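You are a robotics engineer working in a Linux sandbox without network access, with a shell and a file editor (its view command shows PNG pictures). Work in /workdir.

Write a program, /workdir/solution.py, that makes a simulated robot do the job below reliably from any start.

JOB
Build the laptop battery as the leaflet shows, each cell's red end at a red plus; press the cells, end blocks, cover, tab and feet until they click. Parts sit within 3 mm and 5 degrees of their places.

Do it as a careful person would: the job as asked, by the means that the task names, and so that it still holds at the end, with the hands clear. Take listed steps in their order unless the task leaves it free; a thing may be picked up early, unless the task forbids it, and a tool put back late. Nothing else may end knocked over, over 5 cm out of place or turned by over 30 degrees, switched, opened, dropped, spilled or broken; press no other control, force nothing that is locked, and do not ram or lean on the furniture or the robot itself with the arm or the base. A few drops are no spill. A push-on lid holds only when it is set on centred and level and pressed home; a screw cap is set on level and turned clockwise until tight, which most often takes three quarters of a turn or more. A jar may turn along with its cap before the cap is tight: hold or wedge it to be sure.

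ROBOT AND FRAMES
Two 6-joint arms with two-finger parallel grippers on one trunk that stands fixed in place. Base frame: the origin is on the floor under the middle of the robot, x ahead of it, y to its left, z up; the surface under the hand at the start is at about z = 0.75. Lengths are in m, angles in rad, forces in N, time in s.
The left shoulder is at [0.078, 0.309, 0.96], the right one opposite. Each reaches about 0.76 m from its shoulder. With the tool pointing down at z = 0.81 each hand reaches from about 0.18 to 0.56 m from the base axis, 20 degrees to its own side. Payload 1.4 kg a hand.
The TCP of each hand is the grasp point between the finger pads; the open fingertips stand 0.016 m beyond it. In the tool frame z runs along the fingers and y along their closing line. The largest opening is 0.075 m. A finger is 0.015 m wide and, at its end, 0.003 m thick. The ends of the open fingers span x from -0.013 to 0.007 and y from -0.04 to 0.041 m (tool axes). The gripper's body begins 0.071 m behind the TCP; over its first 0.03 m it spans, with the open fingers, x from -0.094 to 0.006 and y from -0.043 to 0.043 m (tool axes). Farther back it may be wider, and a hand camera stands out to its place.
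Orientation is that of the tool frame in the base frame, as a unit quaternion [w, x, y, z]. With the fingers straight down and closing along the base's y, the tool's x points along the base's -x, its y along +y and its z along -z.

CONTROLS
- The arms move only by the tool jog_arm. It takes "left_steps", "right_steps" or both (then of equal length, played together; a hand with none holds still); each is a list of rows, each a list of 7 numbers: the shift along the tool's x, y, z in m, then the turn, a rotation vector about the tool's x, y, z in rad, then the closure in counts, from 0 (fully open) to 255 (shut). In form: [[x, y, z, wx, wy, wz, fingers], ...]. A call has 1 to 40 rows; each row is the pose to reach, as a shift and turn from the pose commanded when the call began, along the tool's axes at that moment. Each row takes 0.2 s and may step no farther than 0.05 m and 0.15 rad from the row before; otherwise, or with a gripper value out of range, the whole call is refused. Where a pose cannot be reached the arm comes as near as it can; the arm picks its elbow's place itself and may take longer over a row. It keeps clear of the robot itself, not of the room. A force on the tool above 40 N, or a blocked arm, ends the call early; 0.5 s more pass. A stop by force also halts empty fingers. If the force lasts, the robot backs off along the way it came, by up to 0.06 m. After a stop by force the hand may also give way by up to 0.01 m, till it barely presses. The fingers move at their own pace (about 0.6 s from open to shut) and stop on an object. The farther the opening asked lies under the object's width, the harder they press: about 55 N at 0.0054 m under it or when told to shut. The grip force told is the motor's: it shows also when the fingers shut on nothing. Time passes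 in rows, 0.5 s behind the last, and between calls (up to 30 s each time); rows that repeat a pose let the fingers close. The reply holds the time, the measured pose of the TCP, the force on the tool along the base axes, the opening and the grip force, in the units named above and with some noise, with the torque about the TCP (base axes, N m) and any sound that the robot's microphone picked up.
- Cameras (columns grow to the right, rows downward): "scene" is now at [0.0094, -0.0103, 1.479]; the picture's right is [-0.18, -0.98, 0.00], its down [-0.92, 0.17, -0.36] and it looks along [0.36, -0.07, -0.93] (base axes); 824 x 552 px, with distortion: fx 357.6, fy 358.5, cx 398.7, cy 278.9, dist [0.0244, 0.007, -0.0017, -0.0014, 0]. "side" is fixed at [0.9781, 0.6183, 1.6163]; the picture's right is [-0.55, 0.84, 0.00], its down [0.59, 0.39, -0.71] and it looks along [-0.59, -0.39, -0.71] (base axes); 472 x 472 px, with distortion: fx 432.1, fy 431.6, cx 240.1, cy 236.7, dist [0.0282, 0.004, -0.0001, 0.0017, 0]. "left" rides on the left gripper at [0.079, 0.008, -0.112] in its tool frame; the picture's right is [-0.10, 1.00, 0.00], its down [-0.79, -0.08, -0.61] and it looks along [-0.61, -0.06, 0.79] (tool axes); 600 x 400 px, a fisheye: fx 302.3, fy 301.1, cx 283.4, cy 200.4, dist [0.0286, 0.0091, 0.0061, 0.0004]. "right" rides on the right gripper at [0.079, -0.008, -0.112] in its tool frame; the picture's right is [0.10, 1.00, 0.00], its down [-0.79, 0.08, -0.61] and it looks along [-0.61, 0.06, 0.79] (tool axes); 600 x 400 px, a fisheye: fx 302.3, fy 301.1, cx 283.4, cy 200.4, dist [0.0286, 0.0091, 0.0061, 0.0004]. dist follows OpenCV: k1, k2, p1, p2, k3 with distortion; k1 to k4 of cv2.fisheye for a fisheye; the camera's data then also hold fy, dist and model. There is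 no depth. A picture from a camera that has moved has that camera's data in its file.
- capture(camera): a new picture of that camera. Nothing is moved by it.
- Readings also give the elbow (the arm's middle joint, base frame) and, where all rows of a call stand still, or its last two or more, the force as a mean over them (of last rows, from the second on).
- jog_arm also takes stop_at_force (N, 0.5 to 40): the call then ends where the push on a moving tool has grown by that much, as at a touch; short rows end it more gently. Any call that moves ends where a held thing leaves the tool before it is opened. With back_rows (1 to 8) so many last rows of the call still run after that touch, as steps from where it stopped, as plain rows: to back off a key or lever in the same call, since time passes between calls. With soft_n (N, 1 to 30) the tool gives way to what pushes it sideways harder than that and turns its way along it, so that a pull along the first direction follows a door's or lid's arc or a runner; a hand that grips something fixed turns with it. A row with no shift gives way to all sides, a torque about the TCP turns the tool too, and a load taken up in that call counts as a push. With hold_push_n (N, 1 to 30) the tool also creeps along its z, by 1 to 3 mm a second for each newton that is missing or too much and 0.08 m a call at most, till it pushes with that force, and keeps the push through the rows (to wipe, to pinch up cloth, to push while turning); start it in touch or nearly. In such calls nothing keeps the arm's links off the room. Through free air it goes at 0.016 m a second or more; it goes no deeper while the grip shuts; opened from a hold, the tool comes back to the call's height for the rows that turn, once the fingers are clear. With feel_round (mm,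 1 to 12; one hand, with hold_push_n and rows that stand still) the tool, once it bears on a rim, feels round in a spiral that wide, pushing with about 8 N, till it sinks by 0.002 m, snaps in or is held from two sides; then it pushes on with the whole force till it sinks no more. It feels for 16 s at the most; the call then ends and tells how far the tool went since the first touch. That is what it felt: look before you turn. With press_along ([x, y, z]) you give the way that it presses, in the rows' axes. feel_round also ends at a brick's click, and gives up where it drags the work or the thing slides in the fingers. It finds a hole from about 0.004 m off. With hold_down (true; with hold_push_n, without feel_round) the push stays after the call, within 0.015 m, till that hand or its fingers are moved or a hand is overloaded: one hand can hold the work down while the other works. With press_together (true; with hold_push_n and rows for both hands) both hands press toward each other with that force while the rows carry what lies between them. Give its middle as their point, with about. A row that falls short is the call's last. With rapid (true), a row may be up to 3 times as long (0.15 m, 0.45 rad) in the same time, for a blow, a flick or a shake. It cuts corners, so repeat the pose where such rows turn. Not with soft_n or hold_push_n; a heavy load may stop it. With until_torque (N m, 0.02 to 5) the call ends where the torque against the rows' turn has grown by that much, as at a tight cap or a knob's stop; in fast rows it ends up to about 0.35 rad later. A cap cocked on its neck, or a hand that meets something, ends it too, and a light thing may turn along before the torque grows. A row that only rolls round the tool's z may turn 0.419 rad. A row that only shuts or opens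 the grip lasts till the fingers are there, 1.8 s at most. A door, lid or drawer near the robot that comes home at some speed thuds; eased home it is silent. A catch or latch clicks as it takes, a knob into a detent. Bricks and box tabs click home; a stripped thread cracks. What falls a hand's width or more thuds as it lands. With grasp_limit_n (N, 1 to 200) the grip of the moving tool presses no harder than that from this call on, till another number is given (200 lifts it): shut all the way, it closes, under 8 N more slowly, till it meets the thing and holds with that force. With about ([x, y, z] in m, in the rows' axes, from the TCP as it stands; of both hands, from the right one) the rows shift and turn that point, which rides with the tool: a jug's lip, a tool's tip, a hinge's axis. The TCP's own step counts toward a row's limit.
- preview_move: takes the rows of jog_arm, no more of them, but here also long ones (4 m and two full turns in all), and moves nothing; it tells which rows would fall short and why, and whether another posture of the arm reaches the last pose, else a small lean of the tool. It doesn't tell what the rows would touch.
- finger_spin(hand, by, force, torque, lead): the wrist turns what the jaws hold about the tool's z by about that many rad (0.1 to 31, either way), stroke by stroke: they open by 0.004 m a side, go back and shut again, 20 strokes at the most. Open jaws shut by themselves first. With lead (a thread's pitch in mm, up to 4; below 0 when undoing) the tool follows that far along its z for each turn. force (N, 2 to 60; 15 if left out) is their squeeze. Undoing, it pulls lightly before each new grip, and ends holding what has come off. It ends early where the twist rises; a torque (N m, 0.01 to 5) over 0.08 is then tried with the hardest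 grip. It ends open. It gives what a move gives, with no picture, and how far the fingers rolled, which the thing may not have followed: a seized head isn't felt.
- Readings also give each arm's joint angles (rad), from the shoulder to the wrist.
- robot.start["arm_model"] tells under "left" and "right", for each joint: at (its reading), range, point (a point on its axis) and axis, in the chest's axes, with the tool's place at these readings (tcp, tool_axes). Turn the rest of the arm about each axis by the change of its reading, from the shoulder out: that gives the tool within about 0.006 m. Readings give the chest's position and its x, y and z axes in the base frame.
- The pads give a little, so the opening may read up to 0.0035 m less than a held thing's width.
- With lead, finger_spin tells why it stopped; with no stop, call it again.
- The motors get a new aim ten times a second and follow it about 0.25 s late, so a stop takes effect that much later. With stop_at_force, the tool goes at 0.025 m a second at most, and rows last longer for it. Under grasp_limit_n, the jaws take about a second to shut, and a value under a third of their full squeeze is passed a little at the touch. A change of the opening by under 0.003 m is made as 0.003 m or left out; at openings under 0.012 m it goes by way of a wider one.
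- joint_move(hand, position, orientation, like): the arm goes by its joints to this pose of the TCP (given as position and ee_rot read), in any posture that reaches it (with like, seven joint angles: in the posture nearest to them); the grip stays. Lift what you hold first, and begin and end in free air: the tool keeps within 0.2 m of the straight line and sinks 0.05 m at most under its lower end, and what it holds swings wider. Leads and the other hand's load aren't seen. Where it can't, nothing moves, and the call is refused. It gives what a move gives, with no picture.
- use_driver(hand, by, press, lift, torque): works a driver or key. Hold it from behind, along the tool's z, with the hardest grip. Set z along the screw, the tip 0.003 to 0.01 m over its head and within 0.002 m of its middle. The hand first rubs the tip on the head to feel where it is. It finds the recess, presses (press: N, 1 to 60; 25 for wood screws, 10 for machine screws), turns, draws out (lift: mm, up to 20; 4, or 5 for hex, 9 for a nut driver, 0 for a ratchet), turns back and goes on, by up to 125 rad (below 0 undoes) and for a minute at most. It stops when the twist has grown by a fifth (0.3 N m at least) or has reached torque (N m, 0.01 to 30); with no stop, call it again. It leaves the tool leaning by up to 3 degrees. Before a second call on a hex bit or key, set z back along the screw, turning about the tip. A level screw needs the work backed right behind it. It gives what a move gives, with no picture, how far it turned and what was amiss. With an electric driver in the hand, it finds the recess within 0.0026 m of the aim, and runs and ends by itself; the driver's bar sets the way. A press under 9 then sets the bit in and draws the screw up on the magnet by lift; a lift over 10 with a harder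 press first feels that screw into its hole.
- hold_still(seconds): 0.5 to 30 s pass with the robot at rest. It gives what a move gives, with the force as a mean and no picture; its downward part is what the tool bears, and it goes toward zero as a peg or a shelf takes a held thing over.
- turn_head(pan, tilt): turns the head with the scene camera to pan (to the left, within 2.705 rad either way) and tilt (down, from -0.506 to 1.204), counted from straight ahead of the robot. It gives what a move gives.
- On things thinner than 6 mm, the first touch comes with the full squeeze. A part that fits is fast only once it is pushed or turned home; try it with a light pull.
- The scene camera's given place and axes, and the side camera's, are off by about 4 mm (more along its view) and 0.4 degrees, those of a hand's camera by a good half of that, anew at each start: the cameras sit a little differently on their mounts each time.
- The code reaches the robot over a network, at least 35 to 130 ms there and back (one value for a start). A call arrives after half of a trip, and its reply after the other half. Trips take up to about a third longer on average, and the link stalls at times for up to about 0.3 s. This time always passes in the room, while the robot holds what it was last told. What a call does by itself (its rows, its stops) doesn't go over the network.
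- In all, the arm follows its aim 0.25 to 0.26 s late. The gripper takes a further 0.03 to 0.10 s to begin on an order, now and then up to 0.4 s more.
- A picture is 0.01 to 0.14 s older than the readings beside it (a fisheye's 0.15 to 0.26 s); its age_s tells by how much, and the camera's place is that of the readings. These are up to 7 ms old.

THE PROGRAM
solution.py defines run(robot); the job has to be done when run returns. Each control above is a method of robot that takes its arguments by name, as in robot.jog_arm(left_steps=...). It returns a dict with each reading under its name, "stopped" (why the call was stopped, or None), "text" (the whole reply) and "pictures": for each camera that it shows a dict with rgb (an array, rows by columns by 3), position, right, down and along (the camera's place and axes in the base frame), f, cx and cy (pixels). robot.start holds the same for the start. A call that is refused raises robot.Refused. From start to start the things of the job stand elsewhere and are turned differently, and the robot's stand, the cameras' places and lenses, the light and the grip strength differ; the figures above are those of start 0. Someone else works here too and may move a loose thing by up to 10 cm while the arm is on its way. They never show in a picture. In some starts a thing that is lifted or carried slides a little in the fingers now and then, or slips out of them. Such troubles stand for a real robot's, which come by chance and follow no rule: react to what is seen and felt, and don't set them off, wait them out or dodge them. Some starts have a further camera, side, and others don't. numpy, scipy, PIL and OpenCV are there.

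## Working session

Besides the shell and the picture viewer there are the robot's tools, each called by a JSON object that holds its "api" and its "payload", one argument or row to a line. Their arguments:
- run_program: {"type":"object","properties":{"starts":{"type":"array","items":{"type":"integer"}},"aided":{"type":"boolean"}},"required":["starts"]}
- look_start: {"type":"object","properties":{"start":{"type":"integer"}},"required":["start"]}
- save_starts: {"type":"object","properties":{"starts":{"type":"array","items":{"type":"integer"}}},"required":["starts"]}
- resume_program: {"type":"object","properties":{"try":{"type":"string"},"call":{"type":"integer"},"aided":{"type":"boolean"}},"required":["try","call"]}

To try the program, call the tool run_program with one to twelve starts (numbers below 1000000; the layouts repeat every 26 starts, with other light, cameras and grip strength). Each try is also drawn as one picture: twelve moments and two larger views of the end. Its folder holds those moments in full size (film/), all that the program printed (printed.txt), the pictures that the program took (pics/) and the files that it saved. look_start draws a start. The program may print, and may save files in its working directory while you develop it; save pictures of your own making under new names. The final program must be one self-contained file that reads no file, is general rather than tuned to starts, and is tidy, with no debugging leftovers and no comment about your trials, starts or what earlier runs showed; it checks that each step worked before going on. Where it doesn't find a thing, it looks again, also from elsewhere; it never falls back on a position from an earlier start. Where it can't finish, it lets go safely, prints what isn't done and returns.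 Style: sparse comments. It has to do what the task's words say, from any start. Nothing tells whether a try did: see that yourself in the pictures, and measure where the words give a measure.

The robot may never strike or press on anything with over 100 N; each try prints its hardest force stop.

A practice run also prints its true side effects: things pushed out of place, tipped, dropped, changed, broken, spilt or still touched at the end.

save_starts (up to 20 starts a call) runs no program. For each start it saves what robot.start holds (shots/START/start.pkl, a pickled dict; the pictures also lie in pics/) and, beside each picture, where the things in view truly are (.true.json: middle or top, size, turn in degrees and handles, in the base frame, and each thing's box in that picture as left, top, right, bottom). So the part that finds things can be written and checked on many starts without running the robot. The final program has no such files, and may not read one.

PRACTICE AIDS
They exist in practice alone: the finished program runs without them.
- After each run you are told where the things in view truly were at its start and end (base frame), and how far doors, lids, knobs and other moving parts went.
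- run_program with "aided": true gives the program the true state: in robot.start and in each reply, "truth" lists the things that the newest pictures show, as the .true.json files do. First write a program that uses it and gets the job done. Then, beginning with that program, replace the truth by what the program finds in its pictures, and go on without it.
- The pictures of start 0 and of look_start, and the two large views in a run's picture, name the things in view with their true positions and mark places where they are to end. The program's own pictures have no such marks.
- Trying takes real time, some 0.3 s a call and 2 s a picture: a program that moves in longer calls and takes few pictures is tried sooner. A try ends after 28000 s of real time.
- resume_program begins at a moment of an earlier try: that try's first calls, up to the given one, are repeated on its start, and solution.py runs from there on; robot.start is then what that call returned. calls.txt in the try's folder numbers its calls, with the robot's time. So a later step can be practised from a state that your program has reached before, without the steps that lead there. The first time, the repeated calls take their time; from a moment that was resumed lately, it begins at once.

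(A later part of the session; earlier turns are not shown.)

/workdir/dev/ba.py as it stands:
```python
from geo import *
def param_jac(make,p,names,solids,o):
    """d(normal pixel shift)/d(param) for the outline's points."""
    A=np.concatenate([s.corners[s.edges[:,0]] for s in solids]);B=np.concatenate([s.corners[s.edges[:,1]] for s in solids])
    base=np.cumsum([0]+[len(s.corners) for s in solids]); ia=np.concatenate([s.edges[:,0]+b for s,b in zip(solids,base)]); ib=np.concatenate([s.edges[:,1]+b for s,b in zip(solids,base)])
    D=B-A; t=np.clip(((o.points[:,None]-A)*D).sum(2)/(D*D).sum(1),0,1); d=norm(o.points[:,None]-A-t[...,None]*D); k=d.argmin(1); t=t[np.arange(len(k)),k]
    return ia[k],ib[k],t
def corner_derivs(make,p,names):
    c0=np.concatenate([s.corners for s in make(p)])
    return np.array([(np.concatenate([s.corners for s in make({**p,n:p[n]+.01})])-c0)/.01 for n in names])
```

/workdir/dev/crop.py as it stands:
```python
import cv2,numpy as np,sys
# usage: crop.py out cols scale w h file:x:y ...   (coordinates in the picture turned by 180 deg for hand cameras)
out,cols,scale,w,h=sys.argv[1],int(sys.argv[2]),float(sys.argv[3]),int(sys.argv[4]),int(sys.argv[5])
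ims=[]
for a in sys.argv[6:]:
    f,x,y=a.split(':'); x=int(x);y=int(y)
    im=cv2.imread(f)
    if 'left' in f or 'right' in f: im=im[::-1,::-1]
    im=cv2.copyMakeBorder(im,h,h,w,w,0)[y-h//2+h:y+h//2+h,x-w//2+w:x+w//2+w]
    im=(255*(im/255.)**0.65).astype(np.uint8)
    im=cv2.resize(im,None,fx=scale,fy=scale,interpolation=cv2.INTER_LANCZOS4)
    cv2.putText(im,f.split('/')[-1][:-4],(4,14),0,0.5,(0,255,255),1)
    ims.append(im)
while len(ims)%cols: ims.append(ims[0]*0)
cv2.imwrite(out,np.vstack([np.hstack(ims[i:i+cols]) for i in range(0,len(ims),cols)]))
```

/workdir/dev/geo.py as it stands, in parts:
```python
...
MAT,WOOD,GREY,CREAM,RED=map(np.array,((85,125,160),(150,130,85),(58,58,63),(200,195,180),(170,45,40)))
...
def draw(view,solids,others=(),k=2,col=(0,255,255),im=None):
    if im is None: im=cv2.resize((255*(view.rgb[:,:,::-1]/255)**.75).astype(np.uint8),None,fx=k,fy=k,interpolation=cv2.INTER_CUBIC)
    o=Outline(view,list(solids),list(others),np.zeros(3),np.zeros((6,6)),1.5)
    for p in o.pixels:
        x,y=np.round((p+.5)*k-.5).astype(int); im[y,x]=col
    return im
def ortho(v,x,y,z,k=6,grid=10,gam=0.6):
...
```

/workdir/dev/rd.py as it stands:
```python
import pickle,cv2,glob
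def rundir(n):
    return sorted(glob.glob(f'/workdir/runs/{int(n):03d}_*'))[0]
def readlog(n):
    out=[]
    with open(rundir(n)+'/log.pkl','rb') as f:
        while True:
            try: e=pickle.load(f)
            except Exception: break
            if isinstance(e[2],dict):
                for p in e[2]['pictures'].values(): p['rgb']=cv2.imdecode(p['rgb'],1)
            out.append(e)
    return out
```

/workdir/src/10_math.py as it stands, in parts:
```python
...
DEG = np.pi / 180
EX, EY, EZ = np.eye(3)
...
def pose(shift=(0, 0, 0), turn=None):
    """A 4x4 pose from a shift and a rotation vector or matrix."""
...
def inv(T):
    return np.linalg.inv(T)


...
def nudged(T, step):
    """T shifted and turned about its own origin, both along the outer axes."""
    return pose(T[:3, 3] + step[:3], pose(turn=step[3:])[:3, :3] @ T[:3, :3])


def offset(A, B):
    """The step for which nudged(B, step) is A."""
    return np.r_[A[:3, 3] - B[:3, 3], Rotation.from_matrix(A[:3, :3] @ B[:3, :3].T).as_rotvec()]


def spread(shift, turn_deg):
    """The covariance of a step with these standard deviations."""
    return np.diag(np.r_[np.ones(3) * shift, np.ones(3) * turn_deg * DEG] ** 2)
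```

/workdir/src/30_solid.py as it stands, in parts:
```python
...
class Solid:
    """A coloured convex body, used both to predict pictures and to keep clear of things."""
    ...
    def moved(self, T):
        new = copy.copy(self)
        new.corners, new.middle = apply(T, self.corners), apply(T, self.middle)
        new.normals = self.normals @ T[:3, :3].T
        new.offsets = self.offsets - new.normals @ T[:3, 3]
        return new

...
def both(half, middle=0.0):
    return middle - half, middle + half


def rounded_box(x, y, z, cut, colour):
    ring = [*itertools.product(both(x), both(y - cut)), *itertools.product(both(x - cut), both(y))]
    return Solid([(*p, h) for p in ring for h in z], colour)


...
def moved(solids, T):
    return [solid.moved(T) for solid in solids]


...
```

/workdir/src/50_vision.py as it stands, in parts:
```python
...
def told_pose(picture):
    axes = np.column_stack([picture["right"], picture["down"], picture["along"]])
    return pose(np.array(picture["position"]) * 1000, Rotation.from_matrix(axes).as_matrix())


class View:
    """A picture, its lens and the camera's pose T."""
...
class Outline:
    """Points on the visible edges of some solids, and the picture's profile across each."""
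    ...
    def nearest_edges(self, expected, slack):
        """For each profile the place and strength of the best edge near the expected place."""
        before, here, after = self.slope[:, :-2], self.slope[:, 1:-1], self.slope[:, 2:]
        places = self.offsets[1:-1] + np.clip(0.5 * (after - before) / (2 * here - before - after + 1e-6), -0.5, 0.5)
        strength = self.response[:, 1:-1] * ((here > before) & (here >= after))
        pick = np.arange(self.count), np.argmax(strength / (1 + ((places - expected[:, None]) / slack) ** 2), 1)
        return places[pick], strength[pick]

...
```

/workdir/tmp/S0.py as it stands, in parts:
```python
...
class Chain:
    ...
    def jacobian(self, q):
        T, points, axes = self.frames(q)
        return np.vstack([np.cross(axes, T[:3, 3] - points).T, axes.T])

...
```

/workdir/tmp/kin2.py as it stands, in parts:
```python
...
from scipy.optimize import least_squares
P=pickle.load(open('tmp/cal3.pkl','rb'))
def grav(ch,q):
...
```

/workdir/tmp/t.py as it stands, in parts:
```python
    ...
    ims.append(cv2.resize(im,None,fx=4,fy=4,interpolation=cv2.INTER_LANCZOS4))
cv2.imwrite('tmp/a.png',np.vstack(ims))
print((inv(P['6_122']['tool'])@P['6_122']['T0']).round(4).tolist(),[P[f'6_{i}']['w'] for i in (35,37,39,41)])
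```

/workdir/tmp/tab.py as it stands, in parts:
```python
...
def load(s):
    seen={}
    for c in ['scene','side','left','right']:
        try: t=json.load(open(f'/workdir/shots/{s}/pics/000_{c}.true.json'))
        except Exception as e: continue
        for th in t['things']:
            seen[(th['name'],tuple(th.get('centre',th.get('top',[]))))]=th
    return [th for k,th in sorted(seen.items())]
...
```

```bash
cd /workdir && export OMP_NUM_THREADS=1 && cat > tmp/fing2.py <<'E'
import sys; sys.path+=['dev']
from ba import *
P=pickle.load(open('tmp/cal3.pkl','rb'))
DARK=np.array((42,42,42))
p=dict(tz=15.5,tt=1.5,tb=-4.5,kz=-10.5,kt=7.7,sz=-54,st=24.3,it=4.0,bx=-44,by=1.2,bz=15.0,ti=0.0)
def make(p,w=75):
    globals().update(p); out=[]
    fx=5.3; back=lambda z: tb+(bx-tb)*(bz-z)/(bz+31)
    for s in (1,-1):
        rings=[[(fx,ti,tz),(fx,tt,tz),(tb,ti,bz),(tb,tt,bz)],[(fx,ti,kz),(fx,kt,kz),(back(kz),by*.5,kz),(back(kz),kt,kz)],[(fx,it,sz),(fx,st,sz),(back(sz),by*1.5,sz),(back(sz),st,sz)]]
        out+=[Solid([(x,s*(w/2+y),z) for x,y,z in a+b],DARK) for a,b in zip(rings,rings[1:])]
    return out
back=[box(both(2000),both(2000),(300,310),MAT)]
E=[e for e in P if e['id'] in '6_35 6_37 6_39 6_41 6_130 6_132 6_134 6_60 6_68 6_82 5_17 5_18 5_19 5_20 5_52 5_53 5_54 5_55 5_36 5_37 5_1 5_2'.split()]
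C={}
for e in E: C[e['id'][0],e['side']]=inv(e['tool'])@e['T0']
C0=dict(C); keys=list(C); names=list(p); p0=dict(p); n=len(names)
for rnd in range(7):
    H=np.diag(np.r_[np.ones(n),np.tile([1/4]*3+[1/.004**2]*3,len(keys))]); b=H@np.r_[[p0[k]-p[k] for k in names],np.concatenate([-offset(C0[k]@inv(C[k]),np.eye(4)) for k in keys])]
    R=[]
    for e in E:
        k=e['id'][0],e['side']; v=View(e['pic'],C[k]); mk=lambda p: make(p,e['w']); m=mk(p)
        o=Outline(v,m,back,np.zeros(3),spread(2 if rnd<2 else .5,0),2.5)
        ia,ib,t=param_jac(mk,p,names,m,o); dC=corner_derivs(mk,p,names)
        J=np.zeros((o.count,len(b))); J[:,:n]=((dC[:,ia]*(1-t)[:,None]+dC[:,ib]*t[:,None])*o.jacobian[:,:3]).sum(2).T
        i=n+6*keys.index(k); J[:,i:i+6]=o.jacobian
        sl=[6,4,2,1.5,1,1,1][rnd]
        r,w=o.nearest_edges(np.zeros(o.count),sl); w=w/(1+(r/sl)**2)**2
        H+=J.T*w@J*.2; b+=J.T*w@r*.2; R.append(np.sqrt((w*r*r).sum()/w.sum()))
    d=np.linalg.solve(H,b)
    for k,x in zip(names,d): p[k]+=x
    for i,k in enumerate(keys): C[k]=inv(nudged(np.eye(4),d[n+6*i:n+6*i+6]))@C[k]
    print(np.mean(R),' '.join(f'{k}={p[k]:.2f}' for k in names))
for k in keys: print(k,offset(C[k],C0[k])*[1,1,1,57,57,57])
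ims=[draw(View(e['pic'],C[e['id'][0],e['side']]),make(p,e['w']),back,k=3)[::-1,::-1][200:850,400:1500] for e in E if e['id'] in ('6_37','5_54')]
cv2.imwrite('tmp/a.png',np.vstack(ims))
E
python3 tmp/fing2.py
```

```text
2.638554379457143 tz=13.89 tt=2.19 tb=-7.04 kz=-10.26 kt=6.33 sz=-54.41 st=24.21 it=4.33 bx=-44.79 by=1.11 bz=16.09 ti=0.07
1.4696464330701142 tz=14.22 tt=2.32 tb=-7.21 kz=-10.69 kt=6.46 sz=-54.17 st=24.21 it=4.22 bx=-44.19 by=0.98 bz=16.29 ti=0.04
0.8247896070901954 tz=14.68 tt=2.37 tb=-7.14 kz=-10.80 kt=6.68 sz=-53.89 st=24.25 it=4.03 bx=-43.30 by=0.82 bz=16.27 ti=0.03
0.6601957720866911 tz=14.93 tt=2.47 tb=-7.08 kz=-10.84 kt=6.87 sz=-53.64 st=24.37 it=4.03 bx=-42.79 by=0.76 bz=16.20 ti=0.04
0.48425727944087543 tz=15.21 tt=2.62 tb=-6.82 kz=-10.93 kt=7.16 sz=-53.41 st=24.59 it=4.01 bx=-42.65 by=0.80 bz=16.04 ti=0.07
0.4592541885345795 tz=15.30 tt=2.71 tb=-6.73 kz=-10.94 kt=7.29 sz=-53.28 st=24.71 it=4.01 bx=-42.62 by=0.83 bz=15.96 ti=0.09
0.44472274960262703 tz=15.32 tt=2.75 tb=-6.69 kz=-10.93 kt=7.34 sz=-53.21 st=24.77 it=4.01 bx=-42.63 by=0.87 bz=15.91 ti=0.10
('5', 'right') [-1.76  0.02  1.32 -0.34 -0.02  0.14]
('5', 'left') [-1.63  1.23 -0.55 -0.18 -0.02  0.1 ]
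('6', 'right') [ 0.3  -0.42 -0.29 -0.2  -0.03 -0.06]
('6', 'left') [ 0.96  0.39 -0.43  0.08 -0.07 -0.03]
```

View /workdir/tmp/a.png

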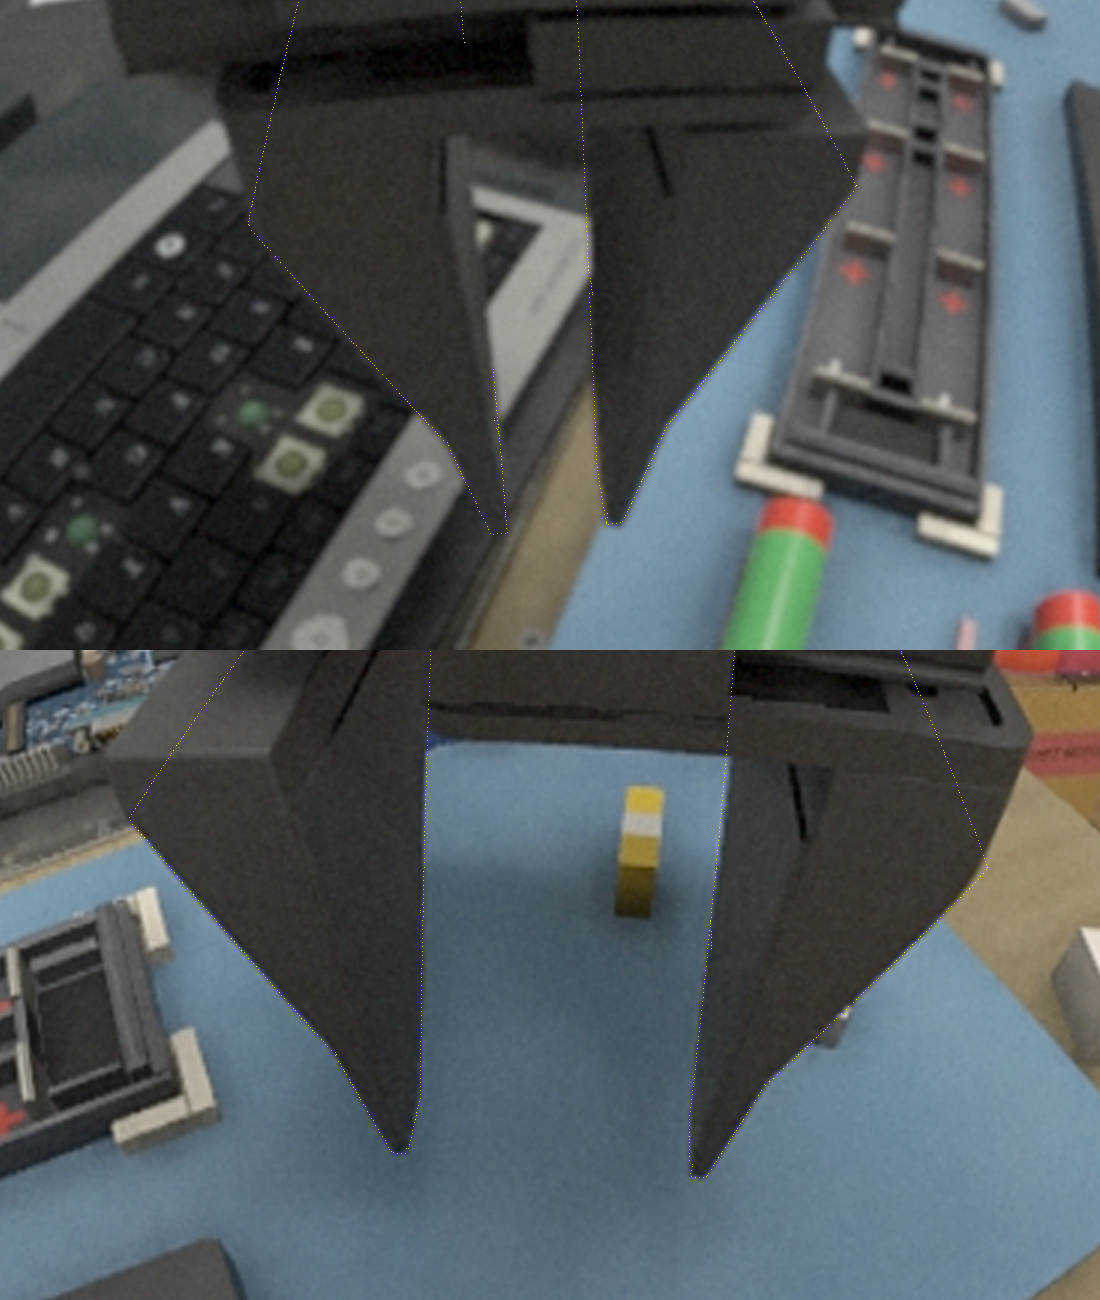

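```bash
cd /workdir && export OMP_NUM_THREADS=1 && cat > tmp/o1.py <<'E'
import sys; sys.path+=['dev']
from geo import *
P={e['id']:e for e in pickle.load(open('tmp/cal3.pkl','rb'))}
M=pose((433.2,61.8,760),EZ*-88.9*DEG)
L=readlog(6); pic=[r['pictures']['scene'] for n,k,r in L if n=='capture' and k['camera']=='scene'][0]
a=ortho(View(pic,inv(M)@told_pose(pic)),(-620,480),(-260,300),-10,k=1.5,grid=50)
pic=L[0][2]['pictures']['side']
b=ortho(View(pic,inv(M)@told_pose(pic)),(-620,480),(-260,300),-10,k=1.5,grid=50)
cv2.imwrite('tmp/a.png',np.vstack([a,b]))
print(View(pic,inv(M)@told_pose(pic)).eye)
for k,e in P.items():
    if e['side']=='left': print(k,e['T'][:3,3].round(),e['T'][:3,2],end=' | ')
E
python3 tmp/o1.py
```

```text
[-1061.22  -496.32   405.2 ]
5_36 [-120. -106.  270.] [ 0.09  0.59 -0.8 ] | 5_37 [-113.  -76.  173.] [ 0.08  0.59 -0.81] | 5_38 [-18. -76. 174.] [ 0.09  0.59 -0.81] | 5_39 [ 67. -80. 168.] [ 0.08  0.58 -0.81] | 5_40 [  69. -174.  159.] [ 0.05  0.57 -0.82] | 5_41 [ -28. -172.  163.] [ 0.05  0.57 -0.82] | 5_42 [-127. -172.  164.] [ 0.06  0.57 -0.82] | 5_43 [-200.   11.  165.] [ 0.62 -0.07 -0.78] | 5_44 [-98.  13. 167.] [ 0.62 -0.1  -0.78] | 5_45 [  2.  14. 166.] [ 0.62 -0.1  -0.78] | 5_46 [-134.   14.  177.] [ 0.16 -0.12 -0.98] | 5_47 [-135.    8.  192.] [ 0.19  0.01 -0.98] | 5_48 [-89. -79. 183.] [ 0.15 -0.03 -0.99] | 5_49 [-223.  -40.  179.] [ 0.19 -0.04 -0.98] | 5_50 [-177. -123.  184.] [ 0.16 -0.03 -0.99] | 5_51 [-291.  -80.  112.] [ 0.83  0.33 -0.46] | 5_52 [-205.  -32.  118.] [ 0.84  0.32 -0.43] | 5_53 [-236.  -52.  194.] [ 0.6   0.2  -0.77] | 5_54 [-282.   38.  195.] [ 0.6   0.21 -0.77] | 5_55 [-282.   38.  195.] [ 0.6   0.21 -0.77] | 5_56 [-282.   39.  195.] [ 0.6   0.21 -0.77] | 5_57 [-287.   74.  150.] [ 0.6  -0.23 -0.76] | 5_58 [-249.  -20.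  168.] [ 0.34  0.52 -0.79] | 6_114 [-154.   13.  180.] [ 0.32 -0.11 -0.94] | 6_116 [-144.   14.  149.] [ 0.59 -0.11 -0.8 ] | 6_118 [-41. -35. 151.] [-0.54  0.25 -0.8 ] | 6_120 [-125.  -33.  176.] [ 0.07  0.46 -0.89] | 6_122 [-130. -114.  100.] [ 0.1   0.89 -0.44] | 6_124 [-52. -85. 149.] [ 0.08  0.73 -0.68] | 6_126 [-129. -103.  156.] [ 0.37  0.27 -0.89] | 6_128 [ -48. -116.  158.] [-0.1   0.58 -0.81] | 6_130 [-211. -156.  144.] [-0.08  0.59 -0.8 ] | 6_132 [-229. -129.  140.] [-0.14  0.69 -0.71] | 6_134 [-182.  -60.  153.] [-0.51  0.22 -0.83] | 6_136 [-312. -114.  133.] [ 0.44  0.65 -0.63] | 
```

View /workdir/tmp/a.png

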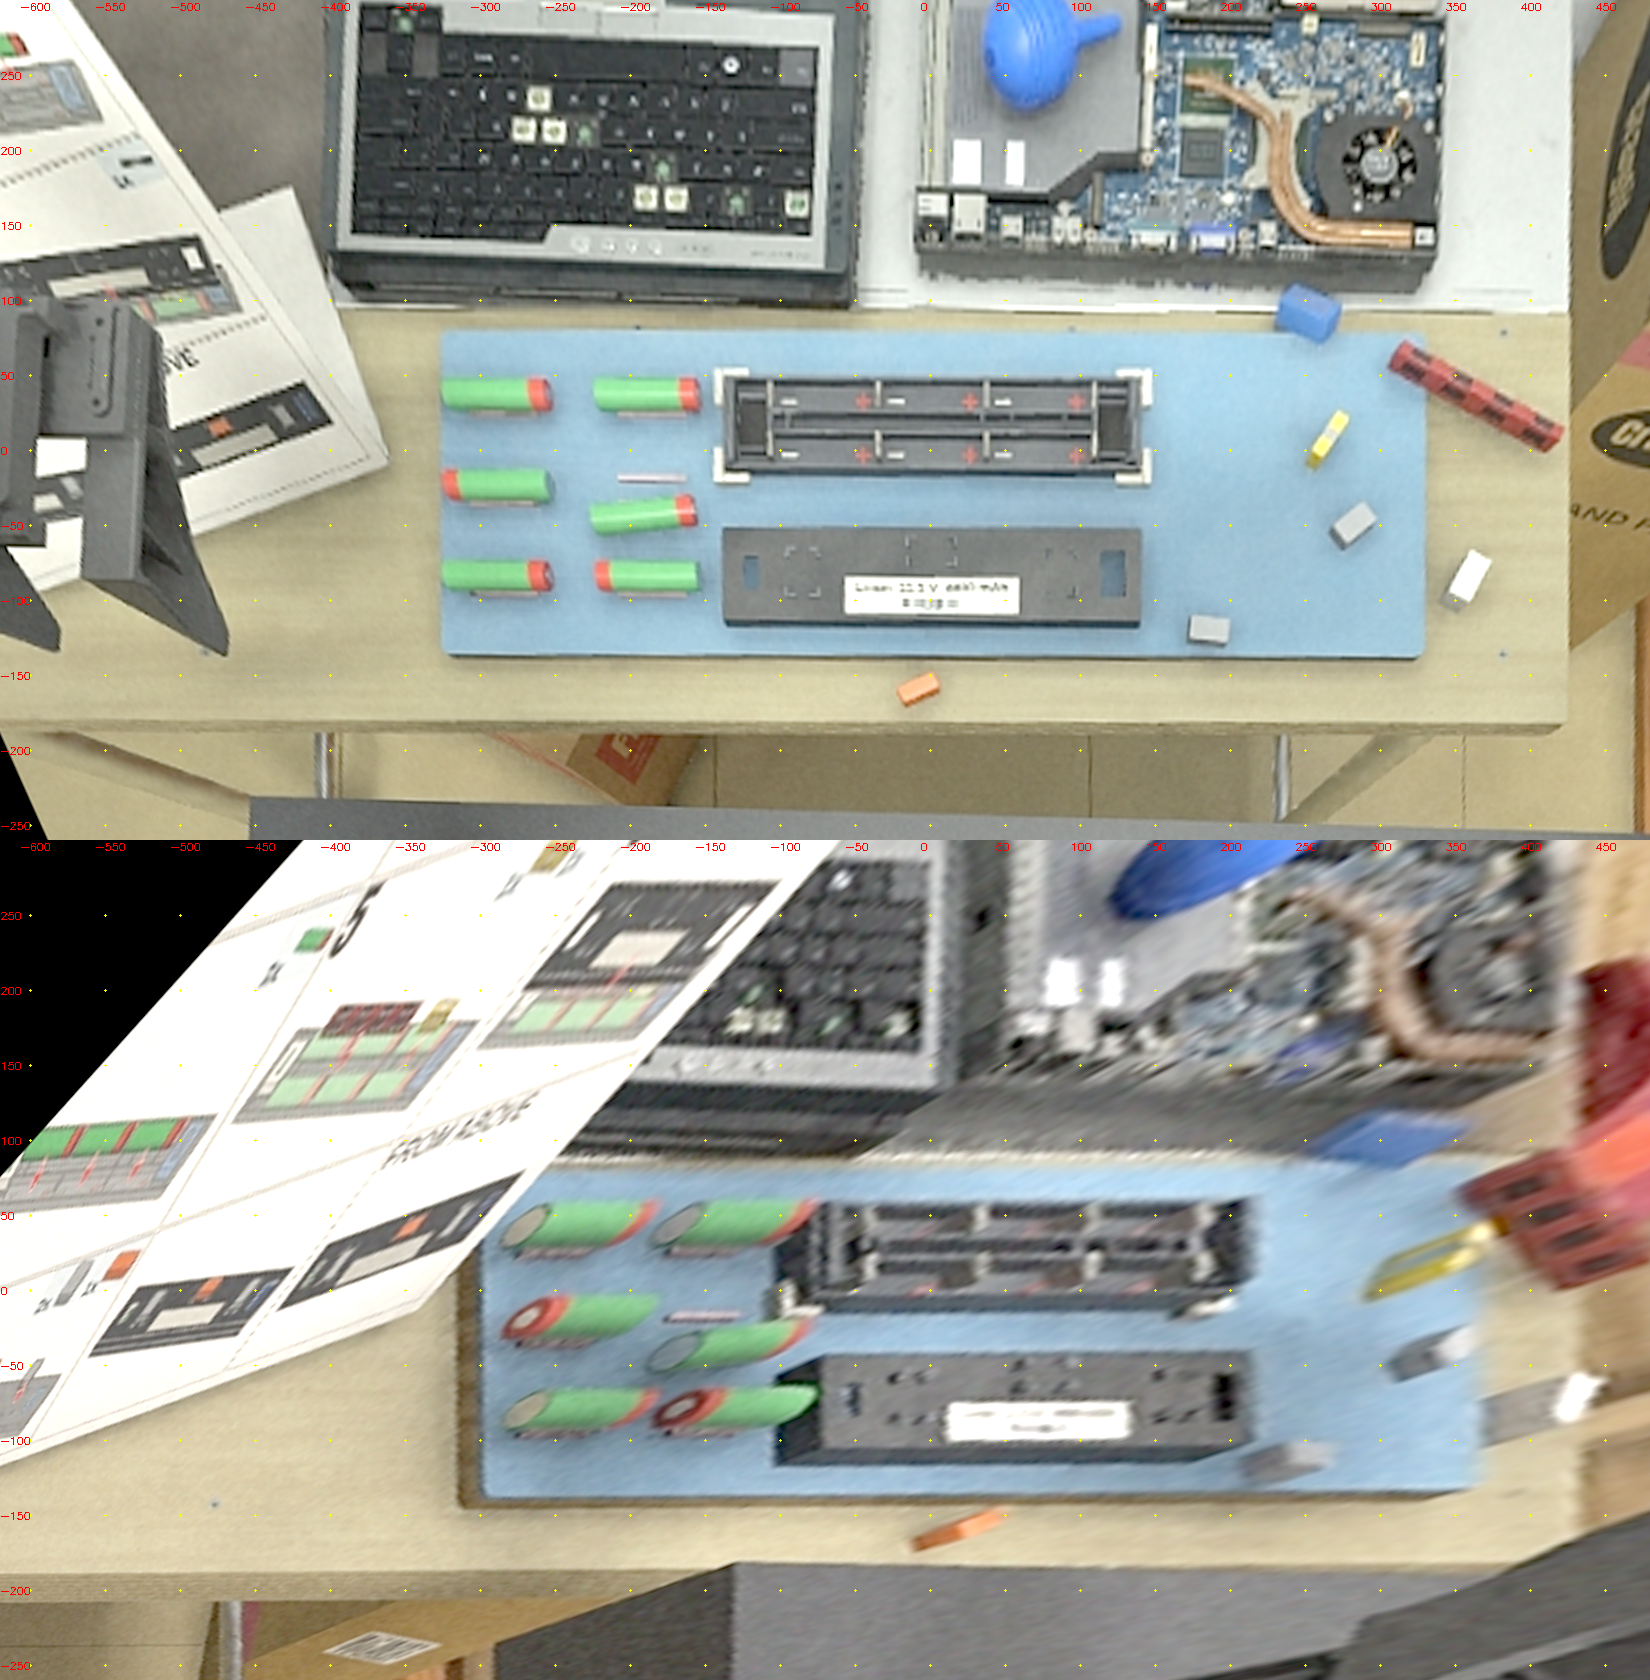

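```bash
cd /workdir && cat > src/40_world.py <<'E'
# ---------------------------------------------------------------- the bench and the kit

MAT, BROWN, WOOD, PINK = (85, 125, 160), (90, 65, 35), (150, 130, 85), (160, 125, 130)
DARK, SLATE, GREY, METAL, CREAM = (42, 42, 42), (58, 58, 63), (130, 130, 135), (150, 145, 130), (200, 195, 180)
RED, MAROON, ORANGE, YELLOW = (180, 45, 40), (135, 35, 32), (215, 105, 30), (205, 165, 25)
GREEN, BLUE, GOLD = (60, 150, 70), (45, 85, 165), (190, 150, 60)
TABLE, FLOOR = -10.0, 3.0
MAT_X, MAT_Y, TABLE_RIGHT, TABLE_FRONT = (-320.0, 320.0), (-145.0, 65.0), 417.6, -184.7
BAYS = [(x, y) for y in (17.3, -17.3) for x in (-69.0, 0.0, 69.0)]
COVER_HEIGHT, COVER_RAISE = 13.15, 10.5
CLIPS = [(-82.3, 0.0, 8.8, 13.75), (82.3, 0.0, 8.8, 13.75), (0.0, 13.1, 13.8, 7.7)]
SIDES = list(itertools.product((1, -1), repeat=2))


def decal(x, y, z, colour):
    return box(x, y, (z, z + 0.1), colour)


def bench_solids():
    on_mat = pose((0, np.mean(MAT_Y), 0))
    solids = [box((-900, TABLE_RIGHT), (TABLE_FRONT, 600), (-40, TABLE), WOOD)]
    solids += [rounded_box(320, 105, z, 1.5, colour).moved(on_mat) for z, colour in (((TABLE, -0.5), BROWN), ((-0.5, 0), MAT))]
    for s, t in SIDES:
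        solids += [box((s * 135.7, s * 141), (t * 13.9, t * 36.2), (0, 5.9), CREAM),
                   box((s * 118.7, s * 135.7), (t * 31, t * 36.2), (0, 5.9), CREAM)]
    for x, y, s in itertools.product((-182.3, -278.45), (-97.8, -39.9, 18), (-8.1, 8.1)):
        solids.append(box(both(22, x), both(1.85, y + s), (0, 2.45), PINK))
    return solids


def clutter_solids():
    """Room to keep out of: the laptops behind the mat and the leaflet on its stand."""
    leaflet = [(-362, -18, TABLE), (-425, 175, TABLE), (-800, -165, TABLE), (-860, 30, TABLE),
               (-400, 110, 260), (-425, 175, 260), (-840, -40, 260), (-860, 30, 260)]
    return [box((-410, -48), (93, 600), (TABLE, 22)), box((-15, 335), (98, 600), (TABLE, 18)),
            box((10, 140), (190, 600), (0, 90)), Solid(leaflet, None)]


def shell_solids():
    solids = [box(both(134.2), both(29.5), (0, FLOOR), SLATE)]
    for s in (1, -1):
        solids += [box(both(134.2), (s * 26.8, s * 29.5), (FLOOR, 10.5), SLATE),
                   box((s * 130.7, s * 134.2), both(26.8), (FLOOR, 10.5), SLATE),
                   box((s * 125.9, s * 130.8), both(26.5), (FLOOR, 14), SLATE),
                   box(both(103.5), (s * 5.1, s * 7.75), (FLOOR, 10.9), SLATE),
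                   box(both(1.45, s * 103.5), both(7.9), (FLOOR, 10.9), SLATE),
                   box((-124.1, -106.5), (s * 15.5, s * 18.2), (FLOOR, 9.5), SLATE),
                   box((106.5, 124.1), (s * 18.5, s * 21.2), (FLOOR, 9.5), SLATE)]
        solids += [box(both(1.45, x), (s * 7.9, s * 23.4), (FLOOR, 13), METAL) for x in (-103.5, -34.5, 34.5, 103.5)]
    solids += [box(both(1.55, x), both(5.1), (FLOOR, 10.9), SLATE) for x in (-92.15, 32.1, 50.85, 85.15)]
    for x, y in BAYS:
        solids += [decal(both(5.1, x + 24), both(1.3, y), FLOOR, RED), decal(both(1.3, x + 24), both(5.1, y), FLOOR, RED),
                   decal(both(5.1, x - 24), both(1.3, y), FLOOR, CREAM)]
    return solids


def cover_solids():
    top = COVER_HEIGHT / 2
    solids = [box(x, both(29.5), both(top), SLATE) for x in ((-134.3, -120.3), (-111.2, 107.95), (123.6, 134.3))]
    solids.append(decal(both(55.4), (-25.2, -2.75), top, CREAM))
    for s in (1, -1):
        solids += [box((-120.3, -111.2), (s * 10.65, s * 29.5), both(top), SLATE),
                   box((107.95, 123.6), (s * 14.8, s * 29.5), both(top), SLATE)]
    for (s, t), (x, y, a, b) in itertools.product(SIDES, CLIPS):
        solids += [box((x + s * a, x + s * (a + 1.6)), (y + t * (b - 3.75), y + t * (b + 1.6)), (top, top + 1.9), (75, 75, 82)),
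                   box((x + s * (a - 3.75), x + s * a), (y + t * b, y + t * (b + 1.6)), (top, top + 1.9), (75, 75, 82))]
    return solids


def cuboid(size, colour=None):
    return box(*(both(side / 2) for side in size), colour)


class Kind:
    """What one sort of part looks like, in a frame at its middle that is the work frame's once it is seated."""

    def __init__(self, name, size, colour, marks=(), solids=None):
        self.name, self.size, self.colour = name, np.array(size, float), colour
        self.hull = rod(both(size[0] / 2), size[1] / 2, colour) if name == "cell" else cuboid(size, colour)
        self.solids = (solids or [self.hull]) + list(marks)


CELL = Kind("cell", (65, 18, 18), GREEN, solids=[rod((-32.5, 22.5), 9, GREEN), rod((22.5, 32.5), 9, RED)])
GAUGE = Kind("gauge", (20, 30, 15), CREAM)
BLOCK = Kind("block", (20, 36, 15), BLUE)
BOARD = Kind("board", (120, 9, 18), MAROON)
CUTOUT = Kind("cutout", (30, 9, 18), YELLOW)
COVER = Kind("cover", (268.6, 59, COVER_HEIGHT), SLATE, solids=cover_solids())
FOOT = Kind("foot", (16, 26, 11), GREY)
TAB = Kind("tab", (26, 14, 10), ORANGE)

FINGER_TIP = 15.8
FINGER_RINGS = [[(5.8, 0.1, 15.5), (5.8, 2.75, 15.5), (-6.2, 0.1, 16.1), (-6.2, 2.75, 16.1)],
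                [(5.8, 0.1, -10.7), (5.8, 7.35, -10.7), (-26.8, 0.45, -10.7), (-26.8, 7.35, -10.7)],
                [(5.8, 4.0, -53.0), (5.8, 24.8, -53.0), (-59.1, 1.3, -53.0), (-59.1, 24.8, -53.0)]]
FINGERS = {s: [Solid(np.array(a + b) * (1, s, 1), DARK) for a, b in zip(FINGER_RINGS, FINGER_RINGS[1:])] for s in (1, -1)}


def finger_solids(width):
    return [solid.moved(pose((0, s * width / 2, 0))) for s in (1, -1) for solid in FINGERS[s]]


E
export OMP_NUM_THREADS=1; python3 dev/crop.py tmp/a.png 4 4 100 75 runs/006_start28/pics/054_right.png:155:205 runs/006_start28/pics/054_right.png:112:310 runs/006_start28/pics/054_right.png:245:250 runs/006_start28/pics/041_right.png:335:340 runs/006_start28/pics/139_left.png:410:315 runs/006_start28/pics/041_right.png:505:185; ls runs/005_start2/pics/*.png runs/004_start4/pics/*.png | wc -l
```

```text
77
```

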